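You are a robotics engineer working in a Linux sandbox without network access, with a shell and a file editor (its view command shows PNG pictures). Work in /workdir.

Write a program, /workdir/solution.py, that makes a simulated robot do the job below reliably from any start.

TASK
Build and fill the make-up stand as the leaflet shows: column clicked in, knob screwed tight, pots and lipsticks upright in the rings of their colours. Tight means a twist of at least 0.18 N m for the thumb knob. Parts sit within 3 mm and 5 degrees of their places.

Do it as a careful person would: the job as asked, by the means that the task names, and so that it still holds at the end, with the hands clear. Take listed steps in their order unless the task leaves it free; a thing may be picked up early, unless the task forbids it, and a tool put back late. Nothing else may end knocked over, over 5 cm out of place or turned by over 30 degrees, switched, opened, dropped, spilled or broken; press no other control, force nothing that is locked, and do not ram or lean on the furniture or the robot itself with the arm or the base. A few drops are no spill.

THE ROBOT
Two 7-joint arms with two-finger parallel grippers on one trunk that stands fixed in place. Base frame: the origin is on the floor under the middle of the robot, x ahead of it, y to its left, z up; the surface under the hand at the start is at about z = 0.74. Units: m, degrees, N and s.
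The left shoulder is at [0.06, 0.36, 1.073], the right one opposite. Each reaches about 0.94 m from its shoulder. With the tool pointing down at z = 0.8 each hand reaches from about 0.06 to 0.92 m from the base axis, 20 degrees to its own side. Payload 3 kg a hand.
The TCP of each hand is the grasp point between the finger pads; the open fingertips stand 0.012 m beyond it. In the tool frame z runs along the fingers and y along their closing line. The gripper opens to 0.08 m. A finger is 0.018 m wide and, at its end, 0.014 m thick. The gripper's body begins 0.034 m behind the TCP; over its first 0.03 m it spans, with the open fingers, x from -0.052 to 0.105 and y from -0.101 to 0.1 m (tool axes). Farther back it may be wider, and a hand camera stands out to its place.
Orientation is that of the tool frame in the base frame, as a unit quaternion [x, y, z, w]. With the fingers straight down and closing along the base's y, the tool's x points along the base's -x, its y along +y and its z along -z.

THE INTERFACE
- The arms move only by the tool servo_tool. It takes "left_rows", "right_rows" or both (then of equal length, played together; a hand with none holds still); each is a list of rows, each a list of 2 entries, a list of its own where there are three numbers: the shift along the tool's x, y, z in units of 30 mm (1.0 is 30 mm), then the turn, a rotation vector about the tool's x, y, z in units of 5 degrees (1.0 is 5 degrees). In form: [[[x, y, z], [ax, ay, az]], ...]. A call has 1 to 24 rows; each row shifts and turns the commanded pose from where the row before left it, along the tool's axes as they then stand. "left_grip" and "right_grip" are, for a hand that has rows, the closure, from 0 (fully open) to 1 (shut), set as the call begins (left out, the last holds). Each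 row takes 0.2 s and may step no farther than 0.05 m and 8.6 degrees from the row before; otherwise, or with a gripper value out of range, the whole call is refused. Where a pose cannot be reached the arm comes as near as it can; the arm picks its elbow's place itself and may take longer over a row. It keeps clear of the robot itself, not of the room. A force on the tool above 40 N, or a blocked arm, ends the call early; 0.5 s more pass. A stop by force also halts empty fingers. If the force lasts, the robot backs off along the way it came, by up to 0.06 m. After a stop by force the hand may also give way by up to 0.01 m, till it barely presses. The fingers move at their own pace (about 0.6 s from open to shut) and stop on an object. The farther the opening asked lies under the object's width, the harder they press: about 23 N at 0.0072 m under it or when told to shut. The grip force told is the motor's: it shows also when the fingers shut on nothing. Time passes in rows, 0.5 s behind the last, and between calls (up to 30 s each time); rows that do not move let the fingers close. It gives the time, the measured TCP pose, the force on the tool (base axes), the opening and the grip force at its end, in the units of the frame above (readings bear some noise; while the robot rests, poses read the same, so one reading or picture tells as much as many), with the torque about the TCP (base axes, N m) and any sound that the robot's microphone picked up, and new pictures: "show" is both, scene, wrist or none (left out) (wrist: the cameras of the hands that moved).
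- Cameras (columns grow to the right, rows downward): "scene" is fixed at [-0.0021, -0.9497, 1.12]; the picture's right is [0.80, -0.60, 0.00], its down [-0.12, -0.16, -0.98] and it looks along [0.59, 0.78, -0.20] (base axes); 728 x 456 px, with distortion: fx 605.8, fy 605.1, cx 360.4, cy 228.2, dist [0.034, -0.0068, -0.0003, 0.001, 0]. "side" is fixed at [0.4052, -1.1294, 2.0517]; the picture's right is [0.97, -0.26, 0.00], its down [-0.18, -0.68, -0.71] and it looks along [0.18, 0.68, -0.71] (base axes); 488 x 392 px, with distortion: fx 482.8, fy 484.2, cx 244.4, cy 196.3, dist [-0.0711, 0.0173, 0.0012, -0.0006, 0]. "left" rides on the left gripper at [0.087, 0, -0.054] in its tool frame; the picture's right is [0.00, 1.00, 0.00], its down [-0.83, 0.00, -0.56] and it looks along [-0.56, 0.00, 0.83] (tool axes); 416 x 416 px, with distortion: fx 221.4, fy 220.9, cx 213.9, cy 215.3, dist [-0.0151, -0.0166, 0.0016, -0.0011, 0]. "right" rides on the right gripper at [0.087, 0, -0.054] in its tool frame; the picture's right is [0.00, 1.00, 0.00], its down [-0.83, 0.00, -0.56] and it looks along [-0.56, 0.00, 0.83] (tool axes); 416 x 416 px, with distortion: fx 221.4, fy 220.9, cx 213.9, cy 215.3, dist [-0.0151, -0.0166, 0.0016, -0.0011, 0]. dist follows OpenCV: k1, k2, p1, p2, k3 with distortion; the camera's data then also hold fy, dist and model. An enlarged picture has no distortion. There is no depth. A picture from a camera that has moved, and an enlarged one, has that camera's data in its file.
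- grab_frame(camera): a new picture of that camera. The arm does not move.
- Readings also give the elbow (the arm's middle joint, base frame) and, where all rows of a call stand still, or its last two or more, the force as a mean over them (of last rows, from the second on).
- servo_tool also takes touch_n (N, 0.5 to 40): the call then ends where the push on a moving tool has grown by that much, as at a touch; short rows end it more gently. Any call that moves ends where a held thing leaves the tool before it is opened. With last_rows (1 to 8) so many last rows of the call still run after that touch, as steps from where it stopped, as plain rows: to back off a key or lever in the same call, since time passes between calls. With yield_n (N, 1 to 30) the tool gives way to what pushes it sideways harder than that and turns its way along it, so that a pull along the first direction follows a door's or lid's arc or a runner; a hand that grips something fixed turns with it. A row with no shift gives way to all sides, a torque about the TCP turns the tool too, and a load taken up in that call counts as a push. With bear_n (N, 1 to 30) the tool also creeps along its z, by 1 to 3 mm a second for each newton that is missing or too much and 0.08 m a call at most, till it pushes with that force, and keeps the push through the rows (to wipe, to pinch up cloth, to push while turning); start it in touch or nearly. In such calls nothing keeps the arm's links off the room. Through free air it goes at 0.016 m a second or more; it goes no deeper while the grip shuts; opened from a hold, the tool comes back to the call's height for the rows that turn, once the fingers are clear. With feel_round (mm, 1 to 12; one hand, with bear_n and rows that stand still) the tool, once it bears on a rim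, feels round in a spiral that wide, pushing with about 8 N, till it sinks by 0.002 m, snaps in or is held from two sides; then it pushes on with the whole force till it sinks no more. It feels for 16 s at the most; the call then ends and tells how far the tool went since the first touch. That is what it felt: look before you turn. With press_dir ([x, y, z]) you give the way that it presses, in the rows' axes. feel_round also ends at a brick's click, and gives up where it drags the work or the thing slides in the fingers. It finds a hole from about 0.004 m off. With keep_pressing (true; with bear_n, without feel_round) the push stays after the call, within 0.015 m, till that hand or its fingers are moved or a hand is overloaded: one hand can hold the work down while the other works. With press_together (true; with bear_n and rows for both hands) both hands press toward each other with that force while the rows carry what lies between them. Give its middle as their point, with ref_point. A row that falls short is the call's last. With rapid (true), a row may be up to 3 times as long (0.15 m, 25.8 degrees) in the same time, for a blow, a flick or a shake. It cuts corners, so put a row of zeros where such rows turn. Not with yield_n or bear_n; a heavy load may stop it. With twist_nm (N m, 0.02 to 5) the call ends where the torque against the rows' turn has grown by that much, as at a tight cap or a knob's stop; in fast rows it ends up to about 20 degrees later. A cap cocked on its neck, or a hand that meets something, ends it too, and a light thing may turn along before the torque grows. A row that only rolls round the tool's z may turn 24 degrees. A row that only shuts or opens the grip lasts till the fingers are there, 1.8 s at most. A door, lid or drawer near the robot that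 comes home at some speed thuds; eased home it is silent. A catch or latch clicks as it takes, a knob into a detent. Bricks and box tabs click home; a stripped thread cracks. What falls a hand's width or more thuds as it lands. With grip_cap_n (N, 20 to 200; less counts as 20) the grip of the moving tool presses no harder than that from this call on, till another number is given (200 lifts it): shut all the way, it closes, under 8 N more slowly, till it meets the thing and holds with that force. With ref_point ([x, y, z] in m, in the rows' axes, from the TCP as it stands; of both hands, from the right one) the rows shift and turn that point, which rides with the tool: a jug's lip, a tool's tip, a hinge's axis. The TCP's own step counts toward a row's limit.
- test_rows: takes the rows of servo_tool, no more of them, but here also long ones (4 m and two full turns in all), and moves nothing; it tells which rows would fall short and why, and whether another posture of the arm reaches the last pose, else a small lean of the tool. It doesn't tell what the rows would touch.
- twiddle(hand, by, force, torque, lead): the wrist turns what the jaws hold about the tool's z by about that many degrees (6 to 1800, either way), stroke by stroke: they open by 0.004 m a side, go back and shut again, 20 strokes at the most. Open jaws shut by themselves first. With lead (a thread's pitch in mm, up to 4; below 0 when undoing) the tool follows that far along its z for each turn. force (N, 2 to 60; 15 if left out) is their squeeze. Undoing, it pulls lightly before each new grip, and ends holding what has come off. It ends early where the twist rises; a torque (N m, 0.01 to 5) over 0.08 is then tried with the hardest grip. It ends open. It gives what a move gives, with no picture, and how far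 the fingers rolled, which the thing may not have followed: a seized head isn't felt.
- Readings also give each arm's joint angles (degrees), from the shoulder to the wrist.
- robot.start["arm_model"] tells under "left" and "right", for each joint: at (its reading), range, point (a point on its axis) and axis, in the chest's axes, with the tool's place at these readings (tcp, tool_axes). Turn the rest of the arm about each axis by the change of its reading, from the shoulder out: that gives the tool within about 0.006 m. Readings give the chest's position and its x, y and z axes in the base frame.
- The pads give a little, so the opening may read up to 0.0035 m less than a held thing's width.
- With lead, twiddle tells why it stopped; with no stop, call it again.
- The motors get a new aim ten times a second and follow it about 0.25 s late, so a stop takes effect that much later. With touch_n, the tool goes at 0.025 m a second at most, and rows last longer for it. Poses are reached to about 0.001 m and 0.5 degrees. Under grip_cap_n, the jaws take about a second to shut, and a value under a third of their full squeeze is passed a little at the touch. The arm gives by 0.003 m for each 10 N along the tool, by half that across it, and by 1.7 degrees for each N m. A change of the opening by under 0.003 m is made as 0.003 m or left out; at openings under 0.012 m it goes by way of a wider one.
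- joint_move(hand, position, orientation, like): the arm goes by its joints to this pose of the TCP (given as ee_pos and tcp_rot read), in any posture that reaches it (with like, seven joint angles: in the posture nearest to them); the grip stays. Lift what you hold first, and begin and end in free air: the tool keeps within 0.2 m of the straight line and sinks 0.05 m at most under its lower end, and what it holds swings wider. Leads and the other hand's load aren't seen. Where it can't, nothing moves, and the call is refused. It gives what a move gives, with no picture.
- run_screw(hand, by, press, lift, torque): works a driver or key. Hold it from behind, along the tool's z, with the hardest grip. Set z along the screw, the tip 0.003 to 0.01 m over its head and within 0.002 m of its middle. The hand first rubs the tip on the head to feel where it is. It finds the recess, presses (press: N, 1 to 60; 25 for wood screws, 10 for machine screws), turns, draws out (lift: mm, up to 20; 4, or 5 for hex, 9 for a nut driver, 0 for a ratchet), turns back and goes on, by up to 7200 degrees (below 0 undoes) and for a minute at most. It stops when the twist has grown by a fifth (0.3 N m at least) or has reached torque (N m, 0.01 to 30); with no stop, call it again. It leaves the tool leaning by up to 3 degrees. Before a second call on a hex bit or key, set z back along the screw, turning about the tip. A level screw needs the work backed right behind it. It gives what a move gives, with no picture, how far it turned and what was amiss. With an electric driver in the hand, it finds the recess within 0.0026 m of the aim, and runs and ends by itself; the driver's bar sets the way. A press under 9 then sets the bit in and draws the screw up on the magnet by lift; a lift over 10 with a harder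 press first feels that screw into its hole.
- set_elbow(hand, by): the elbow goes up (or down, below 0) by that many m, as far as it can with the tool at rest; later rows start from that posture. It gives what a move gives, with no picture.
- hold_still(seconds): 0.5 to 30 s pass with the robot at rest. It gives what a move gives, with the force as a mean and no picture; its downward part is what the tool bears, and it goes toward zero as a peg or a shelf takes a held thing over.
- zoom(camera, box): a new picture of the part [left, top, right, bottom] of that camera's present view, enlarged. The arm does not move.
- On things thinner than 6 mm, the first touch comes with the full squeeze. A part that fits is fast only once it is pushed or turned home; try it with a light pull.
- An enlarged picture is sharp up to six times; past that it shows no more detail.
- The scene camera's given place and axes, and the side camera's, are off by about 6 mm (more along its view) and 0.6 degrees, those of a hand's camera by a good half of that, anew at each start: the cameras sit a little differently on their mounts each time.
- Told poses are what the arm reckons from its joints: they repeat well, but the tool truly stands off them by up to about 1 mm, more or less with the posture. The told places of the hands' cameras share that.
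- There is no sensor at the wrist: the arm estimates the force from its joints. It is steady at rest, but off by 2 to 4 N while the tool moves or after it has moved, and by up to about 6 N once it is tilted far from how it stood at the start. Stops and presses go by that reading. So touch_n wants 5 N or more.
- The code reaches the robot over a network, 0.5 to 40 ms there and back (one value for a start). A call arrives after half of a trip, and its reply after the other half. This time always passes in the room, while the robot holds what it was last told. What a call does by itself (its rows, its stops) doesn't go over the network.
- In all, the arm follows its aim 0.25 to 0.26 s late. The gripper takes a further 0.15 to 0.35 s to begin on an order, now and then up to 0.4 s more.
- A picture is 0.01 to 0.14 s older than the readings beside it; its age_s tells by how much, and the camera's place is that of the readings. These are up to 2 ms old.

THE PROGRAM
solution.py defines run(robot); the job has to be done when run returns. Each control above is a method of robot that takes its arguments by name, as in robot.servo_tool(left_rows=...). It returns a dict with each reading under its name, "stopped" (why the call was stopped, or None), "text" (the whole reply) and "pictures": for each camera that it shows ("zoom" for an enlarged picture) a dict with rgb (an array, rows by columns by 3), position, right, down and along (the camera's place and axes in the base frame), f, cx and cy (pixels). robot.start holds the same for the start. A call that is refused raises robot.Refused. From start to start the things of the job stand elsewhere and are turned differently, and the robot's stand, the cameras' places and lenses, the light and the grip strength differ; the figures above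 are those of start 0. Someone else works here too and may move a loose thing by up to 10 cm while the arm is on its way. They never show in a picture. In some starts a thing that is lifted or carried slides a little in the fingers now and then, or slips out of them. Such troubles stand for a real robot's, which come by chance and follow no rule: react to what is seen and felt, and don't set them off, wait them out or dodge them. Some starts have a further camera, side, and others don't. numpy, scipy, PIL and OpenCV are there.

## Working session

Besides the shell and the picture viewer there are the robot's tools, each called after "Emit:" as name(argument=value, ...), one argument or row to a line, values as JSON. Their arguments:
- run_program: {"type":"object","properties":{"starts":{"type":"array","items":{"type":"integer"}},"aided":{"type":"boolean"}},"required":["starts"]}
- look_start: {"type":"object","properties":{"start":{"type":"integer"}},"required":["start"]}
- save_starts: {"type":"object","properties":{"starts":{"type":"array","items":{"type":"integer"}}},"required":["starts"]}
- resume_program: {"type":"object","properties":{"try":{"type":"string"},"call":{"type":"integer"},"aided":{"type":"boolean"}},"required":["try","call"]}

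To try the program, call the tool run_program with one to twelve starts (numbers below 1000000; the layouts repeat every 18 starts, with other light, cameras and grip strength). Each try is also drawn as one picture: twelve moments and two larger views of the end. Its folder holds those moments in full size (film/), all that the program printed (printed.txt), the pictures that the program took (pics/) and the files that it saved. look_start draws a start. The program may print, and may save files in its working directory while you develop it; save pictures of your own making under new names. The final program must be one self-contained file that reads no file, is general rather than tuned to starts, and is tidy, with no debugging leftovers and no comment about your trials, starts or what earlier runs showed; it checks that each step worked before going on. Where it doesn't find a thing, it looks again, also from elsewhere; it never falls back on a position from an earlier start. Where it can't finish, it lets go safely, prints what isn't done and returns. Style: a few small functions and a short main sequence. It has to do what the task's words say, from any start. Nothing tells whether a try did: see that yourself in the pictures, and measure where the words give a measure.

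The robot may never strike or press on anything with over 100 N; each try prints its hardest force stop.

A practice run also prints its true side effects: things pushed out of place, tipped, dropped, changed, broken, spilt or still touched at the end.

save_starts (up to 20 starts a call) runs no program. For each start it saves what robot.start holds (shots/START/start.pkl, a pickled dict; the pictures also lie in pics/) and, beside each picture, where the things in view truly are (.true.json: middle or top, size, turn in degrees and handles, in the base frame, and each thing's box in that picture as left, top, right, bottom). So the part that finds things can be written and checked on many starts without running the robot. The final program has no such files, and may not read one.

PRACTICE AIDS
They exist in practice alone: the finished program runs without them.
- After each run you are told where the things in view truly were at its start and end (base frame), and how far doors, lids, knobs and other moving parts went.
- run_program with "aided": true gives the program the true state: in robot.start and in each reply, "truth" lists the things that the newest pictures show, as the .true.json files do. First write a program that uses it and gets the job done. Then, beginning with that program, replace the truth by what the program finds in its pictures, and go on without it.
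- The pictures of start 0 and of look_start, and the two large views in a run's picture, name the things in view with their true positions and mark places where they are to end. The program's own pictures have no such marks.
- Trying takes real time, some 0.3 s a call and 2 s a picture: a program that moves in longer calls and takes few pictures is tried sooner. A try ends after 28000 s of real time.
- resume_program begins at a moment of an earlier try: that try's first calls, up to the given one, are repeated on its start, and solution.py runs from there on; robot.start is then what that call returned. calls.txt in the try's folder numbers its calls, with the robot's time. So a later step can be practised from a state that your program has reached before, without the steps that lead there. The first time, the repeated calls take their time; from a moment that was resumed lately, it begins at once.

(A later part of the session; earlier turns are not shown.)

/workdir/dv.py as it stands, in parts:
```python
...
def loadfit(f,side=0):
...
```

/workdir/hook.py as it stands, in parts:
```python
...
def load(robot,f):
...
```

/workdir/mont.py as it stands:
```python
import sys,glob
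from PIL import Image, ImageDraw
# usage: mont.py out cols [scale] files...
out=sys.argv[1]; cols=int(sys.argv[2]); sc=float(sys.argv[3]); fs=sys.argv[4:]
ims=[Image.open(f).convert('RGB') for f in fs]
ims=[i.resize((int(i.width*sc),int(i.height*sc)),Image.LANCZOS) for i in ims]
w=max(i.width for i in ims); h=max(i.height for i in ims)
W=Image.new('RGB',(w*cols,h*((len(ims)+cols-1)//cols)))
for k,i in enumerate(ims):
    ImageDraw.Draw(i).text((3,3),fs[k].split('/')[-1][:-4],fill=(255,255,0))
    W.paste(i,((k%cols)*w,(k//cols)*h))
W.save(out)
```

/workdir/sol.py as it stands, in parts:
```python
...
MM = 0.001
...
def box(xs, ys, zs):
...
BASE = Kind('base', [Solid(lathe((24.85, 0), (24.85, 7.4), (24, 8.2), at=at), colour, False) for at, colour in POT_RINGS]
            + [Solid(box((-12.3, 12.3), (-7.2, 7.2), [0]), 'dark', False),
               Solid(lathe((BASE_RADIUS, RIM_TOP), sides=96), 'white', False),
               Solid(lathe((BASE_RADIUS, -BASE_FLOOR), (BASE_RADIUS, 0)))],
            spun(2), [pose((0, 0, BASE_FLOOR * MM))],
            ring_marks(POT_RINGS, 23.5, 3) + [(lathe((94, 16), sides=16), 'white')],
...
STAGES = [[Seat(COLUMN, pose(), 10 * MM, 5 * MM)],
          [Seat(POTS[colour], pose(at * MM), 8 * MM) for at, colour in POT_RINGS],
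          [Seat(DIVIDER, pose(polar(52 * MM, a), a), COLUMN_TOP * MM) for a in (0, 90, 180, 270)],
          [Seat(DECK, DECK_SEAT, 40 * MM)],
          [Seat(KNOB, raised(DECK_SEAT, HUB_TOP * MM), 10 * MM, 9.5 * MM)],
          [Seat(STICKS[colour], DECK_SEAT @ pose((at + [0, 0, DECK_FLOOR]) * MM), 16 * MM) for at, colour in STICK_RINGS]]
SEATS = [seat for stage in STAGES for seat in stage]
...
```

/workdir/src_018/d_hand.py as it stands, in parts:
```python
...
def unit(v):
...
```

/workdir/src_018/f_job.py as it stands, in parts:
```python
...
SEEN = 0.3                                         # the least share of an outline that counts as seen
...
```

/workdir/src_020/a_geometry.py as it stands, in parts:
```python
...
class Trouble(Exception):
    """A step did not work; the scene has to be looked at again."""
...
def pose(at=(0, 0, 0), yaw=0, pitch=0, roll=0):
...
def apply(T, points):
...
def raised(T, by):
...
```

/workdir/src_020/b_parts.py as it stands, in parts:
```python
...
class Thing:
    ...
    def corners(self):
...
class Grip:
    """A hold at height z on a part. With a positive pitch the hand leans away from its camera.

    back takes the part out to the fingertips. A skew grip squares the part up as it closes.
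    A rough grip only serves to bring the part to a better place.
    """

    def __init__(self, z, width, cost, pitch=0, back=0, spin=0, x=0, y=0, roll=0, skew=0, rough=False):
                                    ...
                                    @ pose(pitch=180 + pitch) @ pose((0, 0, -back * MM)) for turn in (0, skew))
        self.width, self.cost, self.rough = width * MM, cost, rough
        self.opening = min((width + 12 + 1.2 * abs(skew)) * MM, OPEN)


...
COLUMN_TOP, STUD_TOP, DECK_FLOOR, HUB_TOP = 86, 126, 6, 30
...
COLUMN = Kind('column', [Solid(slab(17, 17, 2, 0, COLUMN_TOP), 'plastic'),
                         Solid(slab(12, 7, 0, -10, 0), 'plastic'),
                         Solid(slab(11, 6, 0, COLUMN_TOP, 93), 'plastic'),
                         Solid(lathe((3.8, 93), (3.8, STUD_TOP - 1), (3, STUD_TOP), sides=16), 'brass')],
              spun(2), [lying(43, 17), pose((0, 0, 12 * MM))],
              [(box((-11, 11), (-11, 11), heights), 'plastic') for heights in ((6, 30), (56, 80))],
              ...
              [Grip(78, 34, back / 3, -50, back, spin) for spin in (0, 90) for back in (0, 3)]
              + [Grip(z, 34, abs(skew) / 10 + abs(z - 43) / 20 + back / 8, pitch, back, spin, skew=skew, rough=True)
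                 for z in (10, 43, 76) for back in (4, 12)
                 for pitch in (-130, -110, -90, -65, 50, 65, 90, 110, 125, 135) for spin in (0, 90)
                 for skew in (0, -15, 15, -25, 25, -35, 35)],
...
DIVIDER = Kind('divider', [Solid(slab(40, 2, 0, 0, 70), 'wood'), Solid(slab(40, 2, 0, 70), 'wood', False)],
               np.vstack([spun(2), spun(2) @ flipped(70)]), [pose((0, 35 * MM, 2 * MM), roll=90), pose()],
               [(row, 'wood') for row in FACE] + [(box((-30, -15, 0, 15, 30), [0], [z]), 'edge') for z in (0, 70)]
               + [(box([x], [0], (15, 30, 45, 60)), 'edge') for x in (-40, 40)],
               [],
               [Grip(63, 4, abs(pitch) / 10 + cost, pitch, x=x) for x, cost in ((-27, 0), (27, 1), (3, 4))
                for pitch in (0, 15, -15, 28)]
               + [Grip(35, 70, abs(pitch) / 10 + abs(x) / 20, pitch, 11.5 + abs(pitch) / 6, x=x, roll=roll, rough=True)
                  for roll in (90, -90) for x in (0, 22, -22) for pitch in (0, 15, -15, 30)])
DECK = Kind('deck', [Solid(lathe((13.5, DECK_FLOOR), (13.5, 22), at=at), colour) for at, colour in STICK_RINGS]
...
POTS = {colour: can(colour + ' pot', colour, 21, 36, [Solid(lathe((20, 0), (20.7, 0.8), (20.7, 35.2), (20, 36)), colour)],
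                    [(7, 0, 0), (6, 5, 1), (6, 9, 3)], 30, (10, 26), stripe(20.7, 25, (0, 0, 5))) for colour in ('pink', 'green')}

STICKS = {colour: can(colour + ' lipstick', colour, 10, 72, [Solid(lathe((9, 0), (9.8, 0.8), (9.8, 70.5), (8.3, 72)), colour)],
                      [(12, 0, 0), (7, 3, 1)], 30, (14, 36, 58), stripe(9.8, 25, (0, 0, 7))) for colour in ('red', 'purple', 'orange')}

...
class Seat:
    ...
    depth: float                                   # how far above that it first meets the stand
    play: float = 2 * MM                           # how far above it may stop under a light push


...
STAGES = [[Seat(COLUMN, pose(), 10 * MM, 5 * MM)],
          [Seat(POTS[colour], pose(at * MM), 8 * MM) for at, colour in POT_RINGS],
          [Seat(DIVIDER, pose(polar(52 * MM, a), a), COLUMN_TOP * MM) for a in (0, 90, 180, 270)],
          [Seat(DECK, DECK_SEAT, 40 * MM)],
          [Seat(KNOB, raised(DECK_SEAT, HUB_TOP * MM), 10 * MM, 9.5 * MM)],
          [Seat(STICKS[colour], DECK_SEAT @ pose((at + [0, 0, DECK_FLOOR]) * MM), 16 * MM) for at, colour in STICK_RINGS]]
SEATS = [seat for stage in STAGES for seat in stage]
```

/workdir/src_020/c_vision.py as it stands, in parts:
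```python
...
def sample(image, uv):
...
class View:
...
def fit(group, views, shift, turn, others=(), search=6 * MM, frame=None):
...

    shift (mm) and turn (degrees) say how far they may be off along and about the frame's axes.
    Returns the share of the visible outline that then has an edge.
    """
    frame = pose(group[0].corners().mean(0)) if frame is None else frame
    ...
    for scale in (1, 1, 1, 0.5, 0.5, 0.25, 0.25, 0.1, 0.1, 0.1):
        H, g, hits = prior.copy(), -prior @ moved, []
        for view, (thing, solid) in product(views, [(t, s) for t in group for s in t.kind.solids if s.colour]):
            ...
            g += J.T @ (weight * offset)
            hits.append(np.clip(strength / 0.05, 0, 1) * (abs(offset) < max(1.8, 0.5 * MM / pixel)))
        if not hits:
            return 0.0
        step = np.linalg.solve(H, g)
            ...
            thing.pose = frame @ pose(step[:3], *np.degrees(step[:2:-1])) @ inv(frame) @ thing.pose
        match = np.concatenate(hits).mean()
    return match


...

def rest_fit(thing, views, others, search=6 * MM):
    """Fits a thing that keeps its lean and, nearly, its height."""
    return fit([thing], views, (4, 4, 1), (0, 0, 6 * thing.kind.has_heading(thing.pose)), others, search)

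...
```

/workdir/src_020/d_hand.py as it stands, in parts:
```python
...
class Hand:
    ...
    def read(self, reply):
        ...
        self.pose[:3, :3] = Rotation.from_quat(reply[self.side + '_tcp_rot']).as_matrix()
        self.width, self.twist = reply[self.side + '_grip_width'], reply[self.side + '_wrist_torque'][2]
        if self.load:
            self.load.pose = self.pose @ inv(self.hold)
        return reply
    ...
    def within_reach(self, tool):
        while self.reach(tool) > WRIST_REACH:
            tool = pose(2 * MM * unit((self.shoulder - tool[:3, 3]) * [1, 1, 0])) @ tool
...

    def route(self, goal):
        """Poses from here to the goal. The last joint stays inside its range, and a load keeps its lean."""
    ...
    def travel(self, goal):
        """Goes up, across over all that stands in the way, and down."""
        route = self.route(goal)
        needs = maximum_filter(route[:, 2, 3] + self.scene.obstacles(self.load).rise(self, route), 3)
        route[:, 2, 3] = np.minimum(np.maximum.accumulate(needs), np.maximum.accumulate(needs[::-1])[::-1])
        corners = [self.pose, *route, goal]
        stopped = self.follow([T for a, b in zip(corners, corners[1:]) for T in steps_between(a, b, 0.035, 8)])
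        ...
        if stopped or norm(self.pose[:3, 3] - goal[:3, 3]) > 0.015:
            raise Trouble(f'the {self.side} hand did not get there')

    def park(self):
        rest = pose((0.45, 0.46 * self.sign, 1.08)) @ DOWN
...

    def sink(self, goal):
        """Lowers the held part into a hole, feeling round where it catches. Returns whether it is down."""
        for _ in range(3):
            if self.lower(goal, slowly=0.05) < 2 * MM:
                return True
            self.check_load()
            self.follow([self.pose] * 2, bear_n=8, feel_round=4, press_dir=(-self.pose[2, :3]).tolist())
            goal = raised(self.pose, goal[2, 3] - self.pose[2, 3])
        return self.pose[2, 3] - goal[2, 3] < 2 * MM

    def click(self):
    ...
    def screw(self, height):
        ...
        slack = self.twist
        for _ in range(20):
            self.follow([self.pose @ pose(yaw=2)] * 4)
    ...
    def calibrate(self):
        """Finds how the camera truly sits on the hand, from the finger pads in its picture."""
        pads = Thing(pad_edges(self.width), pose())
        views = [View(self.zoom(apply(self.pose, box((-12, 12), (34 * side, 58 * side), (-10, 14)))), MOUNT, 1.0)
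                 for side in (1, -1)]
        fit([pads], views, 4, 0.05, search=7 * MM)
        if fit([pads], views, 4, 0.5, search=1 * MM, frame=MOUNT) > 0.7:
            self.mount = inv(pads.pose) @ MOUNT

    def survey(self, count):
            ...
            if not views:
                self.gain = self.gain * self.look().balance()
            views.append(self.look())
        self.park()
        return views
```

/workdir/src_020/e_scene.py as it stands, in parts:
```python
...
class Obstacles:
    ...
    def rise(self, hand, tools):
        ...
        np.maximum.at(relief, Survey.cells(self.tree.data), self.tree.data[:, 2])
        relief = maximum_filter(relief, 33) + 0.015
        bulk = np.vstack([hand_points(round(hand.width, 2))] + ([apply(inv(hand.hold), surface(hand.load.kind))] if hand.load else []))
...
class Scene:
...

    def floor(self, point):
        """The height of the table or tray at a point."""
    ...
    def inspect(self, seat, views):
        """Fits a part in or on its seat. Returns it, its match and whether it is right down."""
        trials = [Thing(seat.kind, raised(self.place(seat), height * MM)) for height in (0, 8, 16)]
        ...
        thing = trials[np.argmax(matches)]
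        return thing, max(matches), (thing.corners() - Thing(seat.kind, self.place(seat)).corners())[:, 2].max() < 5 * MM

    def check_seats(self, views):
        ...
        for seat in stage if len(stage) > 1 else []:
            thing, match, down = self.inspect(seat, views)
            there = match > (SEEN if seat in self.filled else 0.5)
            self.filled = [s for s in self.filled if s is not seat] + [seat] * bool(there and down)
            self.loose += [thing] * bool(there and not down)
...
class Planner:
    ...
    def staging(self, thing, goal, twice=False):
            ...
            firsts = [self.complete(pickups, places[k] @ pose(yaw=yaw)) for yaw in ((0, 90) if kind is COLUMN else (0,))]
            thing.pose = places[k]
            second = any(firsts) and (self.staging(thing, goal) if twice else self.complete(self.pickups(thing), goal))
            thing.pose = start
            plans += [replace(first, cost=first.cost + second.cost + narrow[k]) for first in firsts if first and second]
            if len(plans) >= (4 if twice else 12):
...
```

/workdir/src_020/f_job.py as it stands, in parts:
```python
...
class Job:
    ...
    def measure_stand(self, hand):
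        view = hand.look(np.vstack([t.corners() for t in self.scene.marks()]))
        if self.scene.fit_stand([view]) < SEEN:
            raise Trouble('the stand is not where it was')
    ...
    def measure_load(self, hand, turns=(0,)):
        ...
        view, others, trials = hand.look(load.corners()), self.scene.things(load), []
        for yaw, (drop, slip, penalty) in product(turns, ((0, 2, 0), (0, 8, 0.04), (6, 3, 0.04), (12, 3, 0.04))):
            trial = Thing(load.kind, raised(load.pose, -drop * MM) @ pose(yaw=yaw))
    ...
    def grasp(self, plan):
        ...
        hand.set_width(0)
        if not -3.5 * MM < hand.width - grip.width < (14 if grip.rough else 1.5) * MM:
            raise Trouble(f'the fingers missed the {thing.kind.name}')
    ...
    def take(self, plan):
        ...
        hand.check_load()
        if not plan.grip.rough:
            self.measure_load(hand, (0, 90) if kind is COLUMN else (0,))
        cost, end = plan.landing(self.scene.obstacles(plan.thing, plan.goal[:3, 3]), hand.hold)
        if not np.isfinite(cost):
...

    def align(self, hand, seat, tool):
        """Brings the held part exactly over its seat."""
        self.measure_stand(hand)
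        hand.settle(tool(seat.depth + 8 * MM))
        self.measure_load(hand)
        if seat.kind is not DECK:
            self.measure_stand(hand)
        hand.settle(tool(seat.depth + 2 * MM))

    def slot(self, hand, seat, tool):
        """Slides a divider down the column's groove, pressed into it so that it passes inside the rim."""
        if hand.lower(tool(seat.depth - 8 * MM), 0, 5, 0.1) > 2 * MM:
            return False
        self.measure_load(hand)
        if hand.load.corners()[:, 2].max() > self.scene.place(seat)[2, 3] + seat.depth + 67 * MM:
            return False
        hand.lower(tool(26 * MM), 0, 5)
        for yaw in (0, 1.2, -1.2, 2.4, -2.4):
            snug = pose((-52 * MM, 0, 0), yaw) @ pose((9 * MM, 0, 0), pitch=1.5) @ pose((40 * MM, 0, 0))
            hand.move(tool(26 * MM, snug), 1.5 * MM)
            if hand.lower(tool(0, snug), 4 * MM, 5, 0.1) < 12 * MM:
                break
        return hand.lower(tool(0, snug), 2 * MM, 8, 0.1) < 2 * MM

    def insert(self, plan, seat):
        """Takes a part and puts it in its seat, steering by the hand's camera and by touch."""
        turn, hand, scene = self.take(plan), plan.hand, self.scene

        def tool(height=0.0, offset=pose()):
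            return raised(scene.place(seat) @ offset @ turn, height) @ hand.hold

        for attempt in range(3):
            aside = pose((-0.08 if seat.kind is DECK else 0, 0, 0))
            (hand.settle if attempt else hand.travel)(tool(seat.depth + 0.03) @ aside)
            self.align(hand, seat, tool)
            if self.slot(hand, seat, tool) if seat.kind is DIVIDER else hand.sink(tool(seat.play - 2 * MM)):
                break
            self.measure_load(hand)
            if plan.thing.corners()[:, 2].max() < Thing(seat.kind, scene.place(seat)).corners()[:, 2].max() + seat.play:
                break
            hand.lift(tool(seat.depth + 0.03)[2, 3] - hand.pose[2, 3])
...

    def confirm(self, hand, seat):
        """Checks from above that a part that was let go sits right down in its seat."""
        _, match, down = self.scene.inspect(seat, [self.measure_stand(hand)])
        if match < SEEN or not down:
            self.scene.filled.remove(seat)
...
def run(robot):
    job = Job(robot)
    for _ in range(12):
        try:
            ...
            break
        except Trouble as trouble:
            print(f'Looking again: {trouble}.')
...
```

View /workdir/v/a.png

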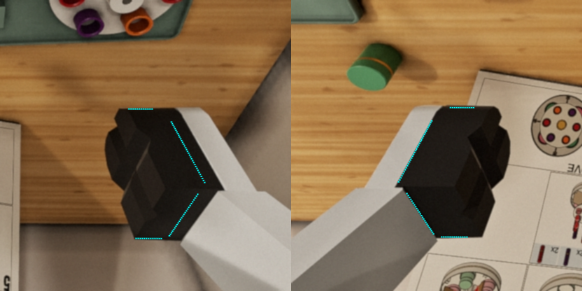

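```bash
cd /workdir && python3 - <<'E'
import re
def sub(f,a,b):
    s=open('src/'+f).read(); assert s.count(a)==1,(f,a,s.count(a)); open('src/'+f,'w').write(s.replace(a,b))
# parts
sub('b_parts.py',"""    back takes the part out to the fingertips. A skew grip squares the part up as it closes.
""","""    back takes the part out to the fingertips. A skew grip may turn the part as it closes.
""")
sub('b_parts.py',"self.width, self.cost, self.rough = width * MM, cost, rough","self.width, self.cost, self.skew, self.rough = width * MM, cost, skew, rough")
sub('b_parts.py',"""              + [Grip(z, 34, abs(skew) / 10 + abs(z - 43) / 20 + back / 8, pitch, back, spin, skew=skew, rough=True)
                 for z in (10, 43, 76) for back in (4, 12)
""","""              + [Grip(43 + end * (33 - 0.4 * abs(skew)), 34, abs(skew) / 7 + abs(end) + back / 8, pitch, back, spin,
                      skew=skew, rough=True) for end in (-1, 0, 1) for back in (4, 12)
""")
sub('b_parts.py',"""               [Grip(63, 4, abs(pitch) / 10 + cost, pitch, x=x) for x, cost in ((-27, 0), (27, 1), (3, 4))
                for pitch in (0, 15, -15, 28)]
""","""               [Grip(z, 4, (z - 56) / 4 + abs(pitch + 15) / 8, pitch) for z in (56, 63) for pitch in (0, 15, -15, -25)]
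""")
sub('b_parts.py',"[(7, 0, 0), (6, 5, 1), (6, 9, 3)]","[(12, 0, 0), (7, 0, 1), (6, 5, 2), (6, 9, 4)]")
sub('b_parts.py',"[(12, 0, 0), (7, 3, 1)]","[(22, 0, 0), (12, 0, 1), (7, 3, 2)]")
# vision
sub('c_vision.py',"""    Returns the share of the visible outline that then has an edge.
""","""    Returns the share of the visible outline that then has an edge; short sides count nearly as much as long ones.
""")
sub('c_vision.py',"H, g, hits = prior.copy(), -prior @ moved, []","H, g, hits, shares = prior.copy(), -prior @ moved, [], []")
sub('c_vision.py',"""max(1.8, 0.5 * MM / pixel)))
""","""max(1.8, 0.5 * MM / pixel)))
            shares.append(1 / (6 + (normals @ normals.T > 0.94).sum(1)))
""")
sub('c_vision.py',"match = np.concatenate(hits).mean()","match = np.average(np.concatenate(hits), weights=np.concatenate(shares))")
sub('c_vision.py',"""def rest_fit(""","""def shown(thing, views, others):
    \"\"\"How much of a thing's colour the views show where it should be.\"\"\"
    values = [sample(view.colour(colour), view.project(at[None])[0])[0, view.sees(at, others)]
              for view in views for points, colour in thing.kind.core for at in [apply(thing.pose, points)]]
    return np.concatenate(values + [[0]]).mean()


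def rest_fit(""")
# hand
sub('d_hand.py',"""reply[self.side + '_wrist_torque'][2]
""","""reply[self.side + '_wrist_torque'][2]
        self.elbow = np.array(reply[self.side + '_elbow'])
""")
sub('d_hand.py',"""        while self.reach(tool) > WRIST_REACH:""","""        while self.reach(tool) > WRIST_REACH - 0.01:""")
sub('d_hand.py',"""    def route(self, goal):""","""    def raise_elbow(self):
        \"\"\"Brings the elbow back over the line from shoulder to wrist, from which it drifts away.\"\"\"
        if abs(np.cross(unit(self.wrist(self.pose)[0] * [1, 1, 0]), self.elbow - self.shoulder)[2]) > 0.07:
            self.read(self.robot.set_elbow(hand=self.side, by=0.3))

    def route(self, goal):""")
sub('d_hand.py',"""        route = self.route(goal)
""","""        self.raise_elbow()
        route = self.route(goal)
""")
sub('d_hand.py',"corners = [self.pose, *route, goal]","corners = [self.pose, *map(self.within_reach, route), goal]")
sub('d_hand.py',"""            raise Trouble(f'the {self.side} hand did not get there')
""","""            raise Trouble(f'the {self.side} hand did not get there')
        self.raise_elbow()
""")
sub('d_hand.py',"""        pads = Thing(pad_edges(self.width), pose())
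        views""","""        views""")
sub('d_hand.py',"""        fit([pads], views, 4, 0.05, search=7 * MM)
        if fit([pads], views, 4, 0.5, search=1 * MM, frame=MOUNT) > 0.7:
            self.mount = inv(pads.pose) @ MOUNT
""","""        trials = [Thing(pad_edges(self.width), pose(at)) for at in box((-4, 4), (-4, 4), (-5, 5))]
        for pads in trials:
            fit([pads], views, 4, 0.05, search=5 * MM)
        best = max(trials, key=lambda pads: fit([pads], views, 4, 0.5, search=1 * MM, frame=MOUNT))
        self.mount = inv(best.pose) @ MOUNT
""")
sub('d_hand.py',"""        \"\"\"Three wide views of this hand's half of the table, from other places at each count.\"\"\"""","""        \"\"\"Views of the stand and of this hand's half of the table, from other places at each count.\"\"\"""")
sub('d_hand.py',"""                self.gain = self.gain * self.look().balance()
""","""                self.gain = self.gain * self.look().balance()
                views += [self.look(self.scene.outline())] if self.scene.base else []
""")
# scene
sub('e_scene.py',"maximum_filter(relief, 33) + 0.015","maximum_filter(relief, 33) + 0.02")
sub('e_scene.py',"""    def floor(self, point):""","""    def outline(self):
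        return np.vstack([t.corners() for t in self.things() if t not in self.loose])

    def floor(self, point):""")
# job
sub('f_job.py',"((0, 2, 0), (0, 8, 0.04), (6, 3, 0.04), (12, 3, 0.04))","((0, 2, 0), (5, 2, 0.05), (10, 2, 0.05), (15, 2, 0.05), (0, 8, 0.08))")
sub('f_job.py',"if not -3.5 * MM < hand.width - grip.width < (14 if grip.rough else 1.5) * MM:","if not max(grip.width - 3.5 * MM, MM) < hand.width < grip.width + (22 if grip.rough else 1.5) * MM:")
sub('f_job.py',"""        if not plan.grip.rough:
            self.measure_load(hand, (0, 90) if kind is COLUMN else (0,))
""","""        if kind is COLUMN and not plan.grip.rough:
            self.measure_load(hand, (0, 90))
""")
sub('f_job.py',"""            thing.pose = place
""","""            thing.pose = place
            if plan.grip.skew:
                self.survey()
""")
s=open('src/f_job.py').read()
a=s.index("    def align("); b=s.index("    def confirm(")
s=s[:a]+'''    def align(self, hand, seat, tool):
        """Measures stand and held part from just over the seat."""
        self.measure_stand(hand)
        hand.settle(tool(seat.depth + 18 * MM))
        self.measure_load(hand)
        if seat.kind is not DECK:
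            self.measure_stand(hand)

    def slot(self, hand, tool, yaw):
        """Slides a divider down the column's groove. To pass inside the rim, its foot leans on the groove's back."""
        def at(height, out, lean):
            return tool(height * MM, pose((-52 * MM, 0, 0), yaw) @ pose(((12 + out) * MM, 0, 0), pitch=lean) @ pose((40 * MM, 0, 0)))

        hand.settle(at(COLUMN_TOP + 4, 2, 0))
        for *place, step in ((76, 2, 0, 1.5), (48, 2, 0, 4), (34, -1.5, 3, 2.5), (11, -3, 3, 1.5)):
            if hand.move(at(*place), step * MM, touch_n=7):
                break
        return hand.pose[2, 3] < at(14, -3, 3)[2, 3] and hand.lower(at(0, -2, 1), slowly=0.02) < 3 * MM

    def insert(self, plan, seat):
        """Takes a part and puts it in its seat, steering by the hand's camera and by touch."""
        turn, hand, scene = self.take(plan), plan.hand, self.scene

        def tool(height=0.0, offset=pose()):
            return raised(scene.place(seat) @ offset @ turn, height) @ hand.hold

        for attempt, yaw in enumerate((0, 0, 1.2, -1.2)):
            aside = pose((-0.08 if seat.kind is DECK else 0, 0, 0))
            (hand.settle if attempt else hand.travel)(tool(seat.depth + 0.03) @ aside)
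            self.align(hand, seat, tool)
            if seat.kind is not DIVIDER:
                hand.settle(tool(seat.depth + 2 * MM))
            if self.slot(hand, tool, yaw) if seat.kind is DIVIDER else hand.sink(tool(seat.play - 2 * MM)):
                break
            self.measure_load(hand)
            if plan.thing.corners()[:, 2].max() < Thing(seat.kind, scene.place(seat)).corners()[:, 2].max() + seat.play:
                break
            hand.lift(tool(seat.depth + 0.03)[2, 3] - hand.pose[2, 3])
        else:
            raise Trouble(f'the {seat.kind.name} does not go in')
        hand.check_load()
        if seat.kind is COLUMN:
            hand.click()
        if seat.kind is KNOB:
            hand.screw(tool()[2, 3])
        hand.release()
        scene.loose.remove(plan.thing)
        scene.filled.append(seat)

'''+s[b:]
s=s.replace("for _ in range(12):","for _ in range(20):").replace("except Trouble as trouble","except (Trouble, robot.Refused) as trouble")
open('src/f_job.py','w').write(s)
E
./build.sh; cat t23.py; cat t9.py
```

```text
# re-run Scene.update on logged later surveys
from dv import *
import glob,sys,re
for a in sys.argv[1:]:
    d,n=a.split(':'); d=glob.glob('runs/*_start'+d if '_' not in d else 'runs/'+d)[0]; V=pickle.load(open(d+'/views_%03d.pkl'%int(n),'rb'))
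    st=pickle.load(open([f for f in sorted(glob.glob(d+'/state_*.pkl')) if int(f[-7:-4])<int(n)][-1],'rb')); sc=Scene()
    if 'built' in st: sc.base=Thing(BASE,st['built'][0][1]); sc.filled=[s for i,s in enumerate(SEATS) if i not in st['open']]
    else: sc.base=Thing(BASE,st['base']); sc.filled=[SEATS[i] for i in st['filled']]
    sc.first_views=pickle.load(open(sorted(glob.glob(d+'/views_*'))[0],'rb')); I=sc.inspect; out=[]
    def insp(seat,v): r=I(seat,v); out.append('%s%.2f%s'%('F' if seat in sc.filled else 'o',r[1],'' if r[2] else '^'+f1(r[0].pose[:3,3]-sc.place(seat)[:3,3],1000))); return r
    sc.inspect=insp; F=sc.find; Q=[]
    def find(S,k,n):
        F(S,k,n)
        if n>0: Q.extend('%s %.2f %s%s'%(k.name,q,f1(t.middle(),1000),'' if t in sc.loose else ' x') for q,t in sc.dbg if t.pose[2,2]<.9 and k is not COLUMN and (t in sc.loose or not overlaps(t,sc.loose) and q>.55) or t in sc.loose and q<.7)
    sc.find=find; sc.update(Survey(V))
    print(a,out,'missing',len(sc.open_seats())+3-len(sc.loose),Q)
from t6 import *
def prep(s):
    sc=loadscene(s); H=[Hand(FakeRobot,h,sc) for h in('left','right')]; P=Planner(sc,H)
    base=sc.base=[t for t in sc.loose if t.kind is BASE][0]; sc.loose.remove(base)
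    spots=Survey.GRID[sc.room(base,sc.table)>.1075]; far=np.max([norm(spots-h.shoulder[:2],axis=1) for h in H],axis=0)
    base.pose=pose((*spots[far.argmin()],.758),(lambda y:y+(57-y+45)%90-45)(heading(base.pose[:3,0]))); return sc,H,P
def desc(p):
    if not p: return '-'
    T=p.start@p.grip.approach
    return '%s%.1f/t%.0f'%(p.hand.side[0],p.cost,np.degrees(np.arccos(min(1,-T[2,2]))))+('s%.0f'%norm(turn_of(inv(p.grip.hold)@p.grip.approach)) if norm(p.grip.hold-p.grip.approach)>.01 else '')
if __name__=='__main__':
  for s in map(int,sys.argv[1:]):
    t0=time.time(); sc,H,PL=prep(s); out=[]
    for st in STAGES:
        o=[]; seats=list(st)
        while seats:
            L=[(p,seat) for t in sc.loose if any(t.kind is q.kind for q in seats) for P in [PL.pickups(t)] for seat in seats if seat.kind is t.kind for p in [PL.complete(P,sc.place(seat))] if p]
            if L: p,seat=min(L,key=lambda x:x[0].cost); t=p.thing; o.append(desc(p))
            else:
                seat=seats[0]; t=[t for t in sc.loose if t.kind is seat.kind][0]; p=PL.staging(t,sc.place(seat)); tw=not p; p=p or PL.staging(t,sc.place(seat),True); o.append('R'+'R'*tw+desc(p)+(f1(p.goal[:2,3],100) if p else f1(t.pose[:2,3],1000)))
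            seats.remove(seat); sc.loose.remove(t); sc.filled.append(seat)
        out.append(' '.join(x for x in o if 'R' in x) or max(o,key=lambda x:float(x[1:].split('/')[0])))
    print(s,'%.0fs'%(time.time()-t0),f1(sc.base.pose[:2,3],100),'%.0f'%(heading(sc.base.pose[:3,0])%90),' | '.join(out))
```

```bash
cd /workdir && cat > t26.py <<'E'
# seat evidence in logged surveys
from dv import *
import glob,sys
for d in sys.argv[1:]:
  d=glob.glob('runs/'+d)[0]; S=sorted(glob.glob(d+'/state_*.pkl'),key=lambda f:int(f.split('_')[-1][:-4])); seen=[]
  for f in sorted(glob.glob(d+'/views_*'),key=lambda f:int(f.split('_')[-1][:-4])):
    n=int(f.split('_')[-1][:-4]); pre=[s for s in S if int(s.split('_')[-1][:-4])<n]
    if not pre: continue
    st=pickle.load(open(pre[-1],'rb')); sc=Scene(); sc.base=Thing(BASE,st['base']); sc.filled=[SEATS[i] for i in st['filled']]
    stage=next(s for s in STAGES if sc.open_seats(s))
    if len(stage)==1 or seen.count(st['filled'])>1: continue
    seen.append(st['filled']); V=pickle.load(open(f,'rb')); m=sc.fit_stand(V,12*MM); o=[]
    for seat in stage:
        t,q,down=sc.inspect(seat,V); o.append('%s%.2f/%.2f%s'%('F' if seat in sc.filled else 'o',q,shown(t,V,sc.things(seat)),'' if down else '^'))
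    print(d[-3:],n,stage[0].kind.name[-4:],'%.2f'%m,' '.join(o))
E
python3 t26.py 020_start127 020_start130 020_start135 020_start143 > v/o1.txt & python3 t26.py 020_start129 020_start133 020_start136 > v/o2.txt; wait; cat v/o1.txt v/o2.txt; cat all4.sh
```

```text
127 161  pot 0.80 o0.43/0.20 o0.52/0.11 o0.39/0.14 o0.40/0.12
127 294 ider 0.81 o0.07/0.40 F0.76/0.93 o0.07/0.31 o0.08/0.32
127 384 ider 0.67 o0.09/0.47 F0.64/0.92 F0.66/0.96 o0.48/0.79^
127 438 ider 0.79 o0.41/0.76^ F0.71/0.92 F0.65/0.91 o0.08/0.38
130 191  pot 0.80 F0.65/0.90 o0.35/0.16 o0.54/0.22 o0.69/0.92
130 222  pot 0.83 F0.67/0.95 o0.67/0.08 F0.39/0.20 F0.74/0.93
130 370 ider 0.77 F0.69/0.89 o0.11/0.37 o0.11/0.45 o0.13/0.41
130 468 ider 0.19 F0.11/0.34 o0.08/0.32 o0.11/0.44 o0.08/0.38
130 644 ider 0.79 F0.77/0.87 o0.08/0.35 o0.07/0.41 F0.77/0.90
130 737 ider 0.82 F0.68/0.91 o0.08/0.39 o0.07/0.43 F0.73/0.91
135 242  pot 0.70 o0.45/0.24 o0.22/0.13 F0.63/0.93 o0.34/0.18
135 354  pot 0.16 o0.07/0.00 o0.12/0.02 F0.25/0.66^ F0.10/0.31
135 434  pot 0.21 F0.21/0.70 o0.16/0.13 F0.56/0.91 F0.61/0.59
135 539 ider 0.67 o0.08/0.33 o0.05/0.38 o0.07/0.37 o0.07/0.36
135 616 ider 0.78 o0.05/0.29 o0.05/0.37 o0.06/0.38 o0.10/0.33
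135 1016 ider 0.71 F0.39/0.68 o0.05/0.31 o0.05/0.30 o0.06/0.25
135 1153 ider 0.71 F0.39/0.67^ o0.06/0.40 F0.57/0.66 o0.09/0.37
135 1187 ider 0.76 o0.41/0.62^ o0.06/0.35 F0.60/0.74 o0.10/0.35
143 169  pot 0.73 o0.53/0.27 o0.39/0.19 F0.66/0.93 F0.69/0.94
143 359 ider 0.68 o0.07/0.35 o0.09/0.37 F0.55/0.87 o0.07/0.39
143 427 ider 0.65 o0.07/0.37 o0.13/0.42 F0.64/0.87 F0.34/0.51^
143 568 ider 0.72 F0.46/0.65^ o0.12/0.41 F0.67/0.84 o0.07/0.34
143 687 ider 0.66 o0.53/0.77^ o0.08/0.37 F0.61/0.85 o0.08/0.40
143 959 ider 0.75 F0.59/0.83 o0.09/0.40 F0.52/0.80 o0.07/0.40
143 985 ider 0.75 F0.67/0.83 o0.14/0.44 F0.60/0.82 o0.06/0.40
143 1015 ider 0.78 F0.42/0.64 o0.09/0.35 F0.63/0.83 o0.09/0.37
129 274  pot 0.69 F0.68/0.96 F0.78/0.87 F0.68/0.91 o0.43/0.13
129 444 ider 0.62 o0.08/0.37 o0.18/0.50 F0.66/0.84 F0.63/0.82
129 564 ider 0.70 o0.09/0.40 o0.07/0.46 F0.76/0.81 F0.57/0.85
129 893 ider 0.73 F0.78/0.75 o0.10/0.40 F0.73/0.79 F0.64/0.83
129 973 ider 0.77 F0.70/0.77 o0.06/0.40 F0.75/0.84 F0.69/0.85
133 136  pot 0.82 o0.38/0.18 o0.24/0.11 o0.32/0.16 o0.43/0.14
133 432 ider 0.75 o0.12/0.39 o0.08/0.40 F0.64/0.88 F0.66/0.84
133 488 ider 0.81 F0.65/0.80 o0.09/0.37 F0.77/0.92 F0.77/0.68
133 667 tick 0.77 F0.84/0.88 F0.89/0.92 o0.13/0.05 F0.84/0.96 o0.15/0.12 o0.12/0.10^
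136 210  pot 0.77 F0.61/0.97 F0.56/0.75 F0.59/0.96 o0.44/0.11
136 250  pot 0.80 F0.73/0.98 F0.60/0.81 F0.77/0.96 o0.24/0.09
136 559 tick 0.72 F0.52/0.41 o0.11/0.20 o0.11/0.13 o0.14/0.23 o0.53/0.07 o0.10/0.18
136 622 tick 0.79 F0.81/0.88 F0.88/0.94 o0.15/0.06 o0.13/0.13 o0.09/0.14 o0.20/0.09^
136 659 tick 0.75 F0.76/0.77 F0.76/0.96 o0.16/0.14 o0.10/0.10 o0.14/0.18 o0.48/0.17
136 785 tick 0.75 F0.78/0.86 F0.90/0.92 o0.11/0.07 F0.89/0.96 o0.13/0.15 F0.83/0.89
136 822 tick 0.70 F0.78/0.78 F0.73/0.96 o0.14/0.12 F0.96/0.96 o0.16/0.18 F0.80/0.93
export OMP_NUM_THREADS=1; python3 $1 0 1 2 3 4 5 6 7 8 > v/o1.txt 2>&1 & python3 $1 9 10 11 12 13 14 15 16 17 > v/o2.txt 2>&1; wait; cat v/o1.txt v/o2.txt
```

```bash
cd /workdir && sed -n '/^\[210\] GRASP/,/^\[434\] GRASP/p' runs/020_start135/log.txt | grep -v "survey seat" | cut -c1-135 | sed -E 's/ +servo . bear_=8 feel_=4/ FEEL/' | head -60 | cut -c1-125; cd runs; python3 ../mont.py ../v/a.png 4 0.7 020_start135/fit_28*base.jpg 020_start135/fit_330_base.jpg 020_start135/fit_405_base.jpg 020_start130/fit_831_base.jpg 020_start130/fit_994_base.jpg 020_start129/fit_418_base.jpg 020_start143/fit_401_base.jpg
```

```text
[210] GRASP green pot right cost 3.0 tilt 30 dir 45 cam -135 reach 0.594 at (740.8 -178.8 781.3)
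[213] fit pot m0.91 (-1.1 0.5 0.1) (-0.0 -0.0 0.0) at (741.5 -176.6 747.0) 
[216] lower 0.2 (0.1 -0.4) Fz 1
[218]    servo r  (739.0 -179.3 829.3) F (-2.6 -0.5 -0.1) w0.0 the held thing left the tool 
[218] TROUBLE the green pot has slipped out of the fingers elbow y 0.475
[242] SURVEY 18 loose 2 filled; down: []
[242] GRASP green pot right cost 3.5 tilt 30 dir 90 cam -90 reach 0.624 at (747.9 -180.2 776.5)
[245] fit pot m0.98 (-0.1 -0.1 -0.8) (-0.0 0.0 0.0) at (747.8 -180.3 746.7) 
[248] lower -0.1 (0.2 -0.8) Fz 1
[251] held pot m0.85 (-1.1 -0.2 1.1) (0.2 -0.9 -0.1)  
[253] fit base m0.49 (0.6 0.2 -0.4) (-0.0 -0.0 -0.1) at (643.8 67.7 758.1) 
[256] held pot m0.76 (-0.8 0.0 0.4) (-0.1 0.2 0.0)  
[257] fit base m0.36 (1.2 -0.6 0.0) (-0.0 -0.0 0.3) at (645.0 67.1 758.1) 
[261] lower -0.3 (0.1 0.7) Fz -1
[265] fit base m0.63 (-1.1 0.4 -0.5) (-0.0 -0.0 -0.2) at (643.9 67.5 757.6) 
[265] seat pot m0.85 (-0.3 -0.2 -0.3) (0.3 1.1 0.0) at (588.2 53.9 757.3) 
[265] GRASP pink pot right cost 3.9 tilt 30 dir -45 cam -45 reach 0.661 at (831.9 -237.2 776.7)
[269] fit pot m1.00 (0.4 1.0 2.4) (0.0 -0.0 -0.0) at (832.3 -236.3 750.1) 
[272] lower 0.7 (-0.3 0.4) Fz -2
[275] held pot m0.85 (0.0 -0.1 1.8) (-0.1 -1.0 -0.0)  
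[278] fit base m0.64 (0.8 1.1 0.9) (-0.0 -0.0 -0.3) at (644.8 68.6 758.6) 
[282] held pot m0.86 (0.2 -0.1 -0.3) (-0.1 0.2 -0.0)  
[283] fit base m0.60 (-0.6 -0.1 -0.8) (-0.0 -0.0 0.1) at (644.2 68.5 757.7) 
[285] lower 2.7 (0.8 0.5) Fz 1
[286] FEEL (652.1 7.4 789.7) F (-2.8 -3.3 10.1) w41.1  the right tool went since the first touch: [-0.007, -0.005
[287] lower 2.1 (-0.3 0.0) Fz -0
[288] FEEL (639.7 10.8 789.7) F (-3.2 -1.7 8.1) w41.1  the right tool went since the first touch: [-0.0122, 0.003
[289] lower 2.1 (-0.2 0.1) Fz 2
[290] FEEL (635.6 9.6 789.9) F (-1.8 0.9 0.2) w41.1 it sank and bears again, or is held from two sides the right 
[291] held pot m0.80 (0.2 -0.0 -0.1) (-0.2 -0.5 -0.1)  
[296] fit base m0.49 (-8.1 -2.0 0.2) (-0.0 -0.0 -12.8) at (636.1 66.5 757.9) 
[298] held pot m0.88 (0.0 0.0 -0.0) (-0.0 -0.1 -0.0)  
[299] fit base m0.52 (-0.2 0.3 -0.0) (-0.0 -0.0 -1.9) at (635.9 66.9 757.9) 
[303] lower 2.7 (0.4 0.4) Fz 2
[304] FEEL (637.7 13.0 790.1) F (-1.2 0.3 7.0) w41.1  the right tool went since the first touch: [0.002, 0.0037, 
[305] lower 2.5 (-0.3 -0.5) Fz 0
[306] FEEL (632.3 14.5 790.0) F (-1.9 -0.5 6.1) w41.1  the right tool went since the first touch: [-0.0052, 0.002
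[307] lower 2.4 (-0.3 -0.4) Fz 0
[308] FEEL (624.8 14.7 789.9) F (-1.2 -1.3 5.0) w41.1  the right tool went since the first touch: [-0.0069, 0.000
[309] held pot m0.80 (-0.1 -0.0 -0.0) (-0.2 -1.3 -0.1)  
[314] fit base m0.63 (-0.3 3.6 0.0) (-0.0 -0.0 -9.8) at (635.6 70.4 757.9) 
[318] held pot m0.90 (-0.0 0.1 0.1) (0.0 0.4 0.0)  
[319] fit base m0.51 (-0.0 0.5 0.0) (-0.0 -0.0 0.1) at (635.6 71.0 758.0) 
[322] lower 2.5 (-0.1 0.2) Fz 2
[323] FEEL (618.2 7.9 790.0) F (-1.2 -8.4 5.0) w41.1  the right tool went since the first touch: [-0.0073, -0.006
[324] lower 2.2 (0.0 0.1) Fz 0
[325] FEEL (606.1 5.9 789.9) F (1.6 -3.4 10.2) w41.1  the right tool went since the first touch: [-0.0121, -0.002
[326] lower 2.0 (0.0 0.0) Fz 1
[330] failed base m0.11 (-0.6 -1.8 0.3) (0.0 0.0 -2.1) at (635.0 69.2 758.3) 
[330] TROUBLE the stand is not where it was elbow y 0.475
[354] SURVEY 16 loose 4 filled; down: [('divider', '(759.3 -8.0 743.1)')]
[354] GRASP green pot right cost 5.0 tilt 30 dir 15 cam 15 reach 0.697 at (833.2 4.3 769.2)
[358] fit pot m0.71 (1.1 2.2 1.5) (0.0 0.0 0.0) at (834.3 6.5 741.7) 
[361] lower -0.1 (-0.0 -0.4) Fz 0
[364] held pot m0.65 (-0.1 0.2 1.2) (-0.1 -0.5 -0.0)  
[367] fit base m0.70 (0.2 2.0 0.7) (-0.0 -0.0 -0.2) at (623.9 59.8 758.1) 
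[371] held pot m0.67 (0.6 -0.3 0.1) (0.1 -0.1 0.1)  
[372] fit base m0.57 (-0.9 -0.3 -1.0) (-0.0 -0.0 -0.3) at (623.0 59.5 757.2) 
[376] lower 2.5 (0.8 0.3) Fz -0
[377] FEEL (674.6 34.4 789.4) F (1.7 -4.8 7.9) w41.1  the right tool went since the first touch: [-0.0045, -0.007
```

View /workdir/v/a.png

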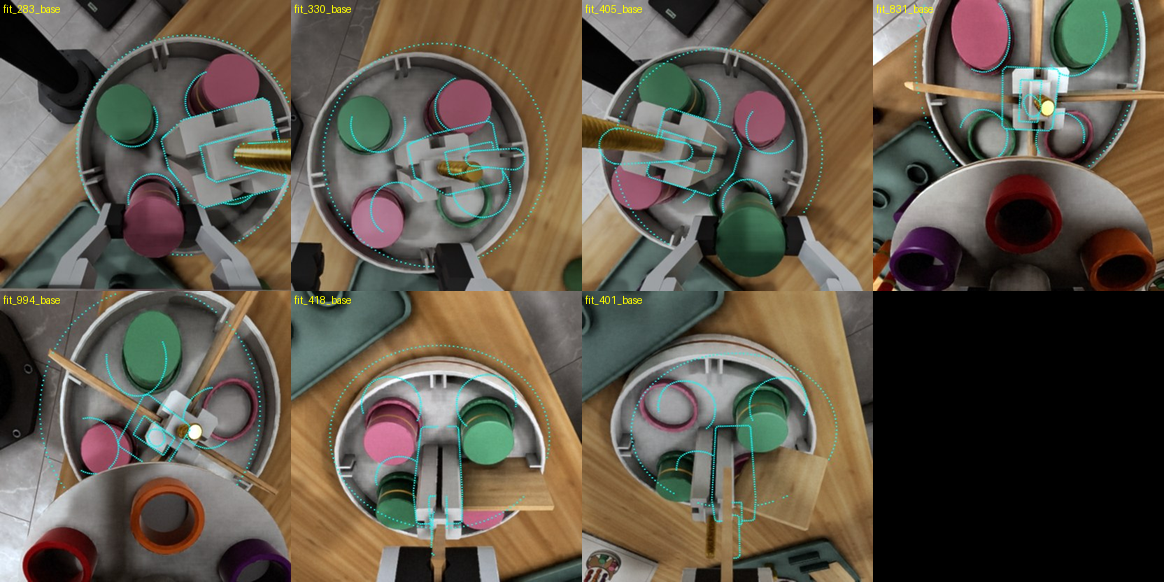

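```bash
cd /workdir && python3 - <<'E'
def sub(f,a,b):
    s=open('src/'+f).read(); assert s.count(a)==1,(f,a,s.count(a)); open('src/'+f,'w').write(s.replace(a,b))
sub('c_vision.py',"return fit([thing], views, (4, 4, 1), (0, 0, 6","return fit([thing], views, (4, 4, 0.15), (0, 0, 6")
sub('c_vision.py',"keeps its lean and, nearly, its height","keeps its lean and its height")
sub('b_parts.py',"    play: float = 2 * MM                           # how far","    play: float                                    # how far")
sub('b_parts.py',"pose(at * MM), 8 * MM)","pose(at * MM), 8 * MM, 4 * MM)")
sub('b_parts.py',"COLUMN_TOP * MM) for a in","COLUMN_TOP * MM, 7 * MM) for a in")
sub('b_parts.py',"DECK_SEAT, 40 * MM)","DECK_SEAT, 40 * MM, 3 * MM)")
sub('b_parts.py',"* MM), 16 * MM) for at","* MM), 16 * MM, 6 * MM) for at")
sub('d_hand.py','''    def sink(self, goal):
        """Lowers the held part into a hole, feeling round where it catches. Returns whether it is down."""
        for _ in range(3):
            if self.lower(goal, slowly=0.05) < 2 * MM:
                return True
            self.check_load()
            self.follow([self.pose] * 2, bear_n=8, feel_round=4, press_dir=(-self.pose[2, :3]).tolist())
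            goal = raised(self.pose, goal[2, 3] - self.pose[2, 3])
        return self.pose[2, 3] - goal[2, 3] < 2 * MM
''','''    def sink(self, goal, play):
        """Lowers the held part into a hole, feeling round where it catches. Returns whether it is down."""
        self.settle(raised(goal, self.load.pose[2, 3] - (goal @ inv(self.hold))[2, 3]))
        for _ in range(2):
            if self.lower(goal, slowly=0.05) < play:
                return True
            self.check_load()
            self.follow([self.pose] * 2, bear_n=8, feel_round=4, press_dir=(-self.pose[2, :3]).tolist())
            goal = raised(self.pose, goal[2, 3] - self.pose[2, 3])
        return self.lower(goal, slowly=0.05) < play
'''.replace("        self.settle(raised(goal, self.load.pose[2, 3] - (goal @ inv(self.hold))[2, 3]))\n",""))
sub('f_job.py',"hand.sink(tool(seat.play - 2 * MM))","hand.sink(tool(), seat.play)")
sub('f_job.py',"        if self.scene.fit_stand([view]) < SEEN:","        if all(self.scene.fit_stand([view], search * MM) < SEEN for search in (6, 15)):")
sub('f_job.py',"view = hand.look(np.vstack([t.corners() for t in self.scene.marks()]))","view = hand.look(np.vstack([t.corners() for t in self.scene.marks()]))")
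sub('e_scene.py','''        """Fits a part in or on its seat. Returns it, its match and whether it is right down."""''','''        """Fits a part in or on its seat. Returns it, whether it is there and whether it is right down."""''')
sub('e_scene.py','''        return thing, max(matches), (thing''','''        there = max(matches) * shown(thing, views, self.things(seat)) > 0.2
        return thing, there, (thing''')
sub('e_scene.py','''            thing, match, down = self.inspect(seat, views)
            there = match > (SEEN if seat in self.filled else 0.5)
''','''            thing, there, down = self.inspect(seat, views)
''')
sub('f_job.py','''        _, match, down = self.scene.inspect(seat, [self.measure_stand(hand)])
        if match < SEEN or not down:''','''        _, there, down = self.scene.inspect(seat, [self.measure_stand(hand)])
        if not (there and down):''')
E
./build.sh; cat > t27.py <<'E'
# re-run logged single-view fits with the present code
from dv import *
import glob,sys,re,collections
R=collections.defaultdict(list)
for d in sys.argv[1:]:
  d=glob.glob('runs/'+d)[0]
  for l in open(d+'/log.txt'):
    m=re.match(r'\[(\d+)\] (fit|held|seat) (\w+) m(\S+)',l)
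    if not m or int(m[1])>int(1e9): continue
    try: v,G,O,D=loadfit(f'{d}/fit_{int(m[1]):03d}_{m[3]}.pkl')
    except Exception as e: continue
    if len(R[m[2],m[3],d])>7: continue
    q=fit(G,[v],1,.5,O,2*MM); R[m[2],m[3],d].append((float(m[4]),q,shown(G[0],[v],O) if m[2]=='seat' else 1))
A=collections.defaultdict(list)
for k,v in R.items(): A[k[:2]]+=v
for k,v in sorted(A.items()):
    v=np.array(v); print(k,len(v),'old',np.percentile(v[:,0],[0,10,50]),'new',np.percentile(v[:,1],[0,10,50]),np.sort(v[:,1]*v[:,2])[:5] if k[0]=='seat' else '')
E
python3 t27.py 020_start129 020_start133 020_start136 020_start127 020_start130
```

```text
('fit', 'base') 40 old [0.62 0.66 0.79] new [0.63 0.69 0.81] 
('fit', 'column') 15 old [0.41 0.57 0.66] new [0.41 0.52 0.59] 
('fit', 'deck') 27 old [0.65 0.71 0.75] new [0.65 0.68 0.76] 
('fit', 'divider') 32 old [0.36 0.52 0.82] new [0.41 0.59 0.75] 
('fit', 'knob') 3 old [0.54 0.58 0.74] new [0.61 0.64 0.79] 
('fit', 'lipstick') 20 old [0.45 0.52 0.69] new [0.53 0.62 0.8 ] 
('fit', 'pot') 22 old [0.71 0.76 0.97] new [0.74 0.79 0.98] 
('held', 'column') 10 old [0.7  0.7  0.73] new [0.57 0.58 0.66] 
('held', 'deck') 14 old [0.52 0.58 0.66] new [0.51 0.58 0.63] 
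('held', 'divider') 40 old [0.61 0.68 0.78] new [0.52 0.55 0.66] 
('held', 'knob') 6 old [0.7  0.7  0.75] new [0.68 0.69 0.73] 
('held', 'lipstick') 24 old [0.5  0.56 0.7 ] new [0.52 0.62 0.79] 
('held', 'pot') 33 old [0.61 0.73 0.84] new [0.6  0.76 0.88] 
('seat', 'divider') 20 old [0.37 0.62 0.85] new [0.37 0.63 0.79] [0.2  0.35 0.38 0.47 0.47]
('seat', 'lipstick') 17 old [0.41 0.58 0.78] new [0.4  0.61 0.84] [0.23 0.37 0.47 0.62 0.7 ]
('seat', 'pot') 16 old [0.6  0.64 0.7 ] new [0.56 0.59 0.69] [0.43 0.46 0.47 0.49 0.5 ]
```

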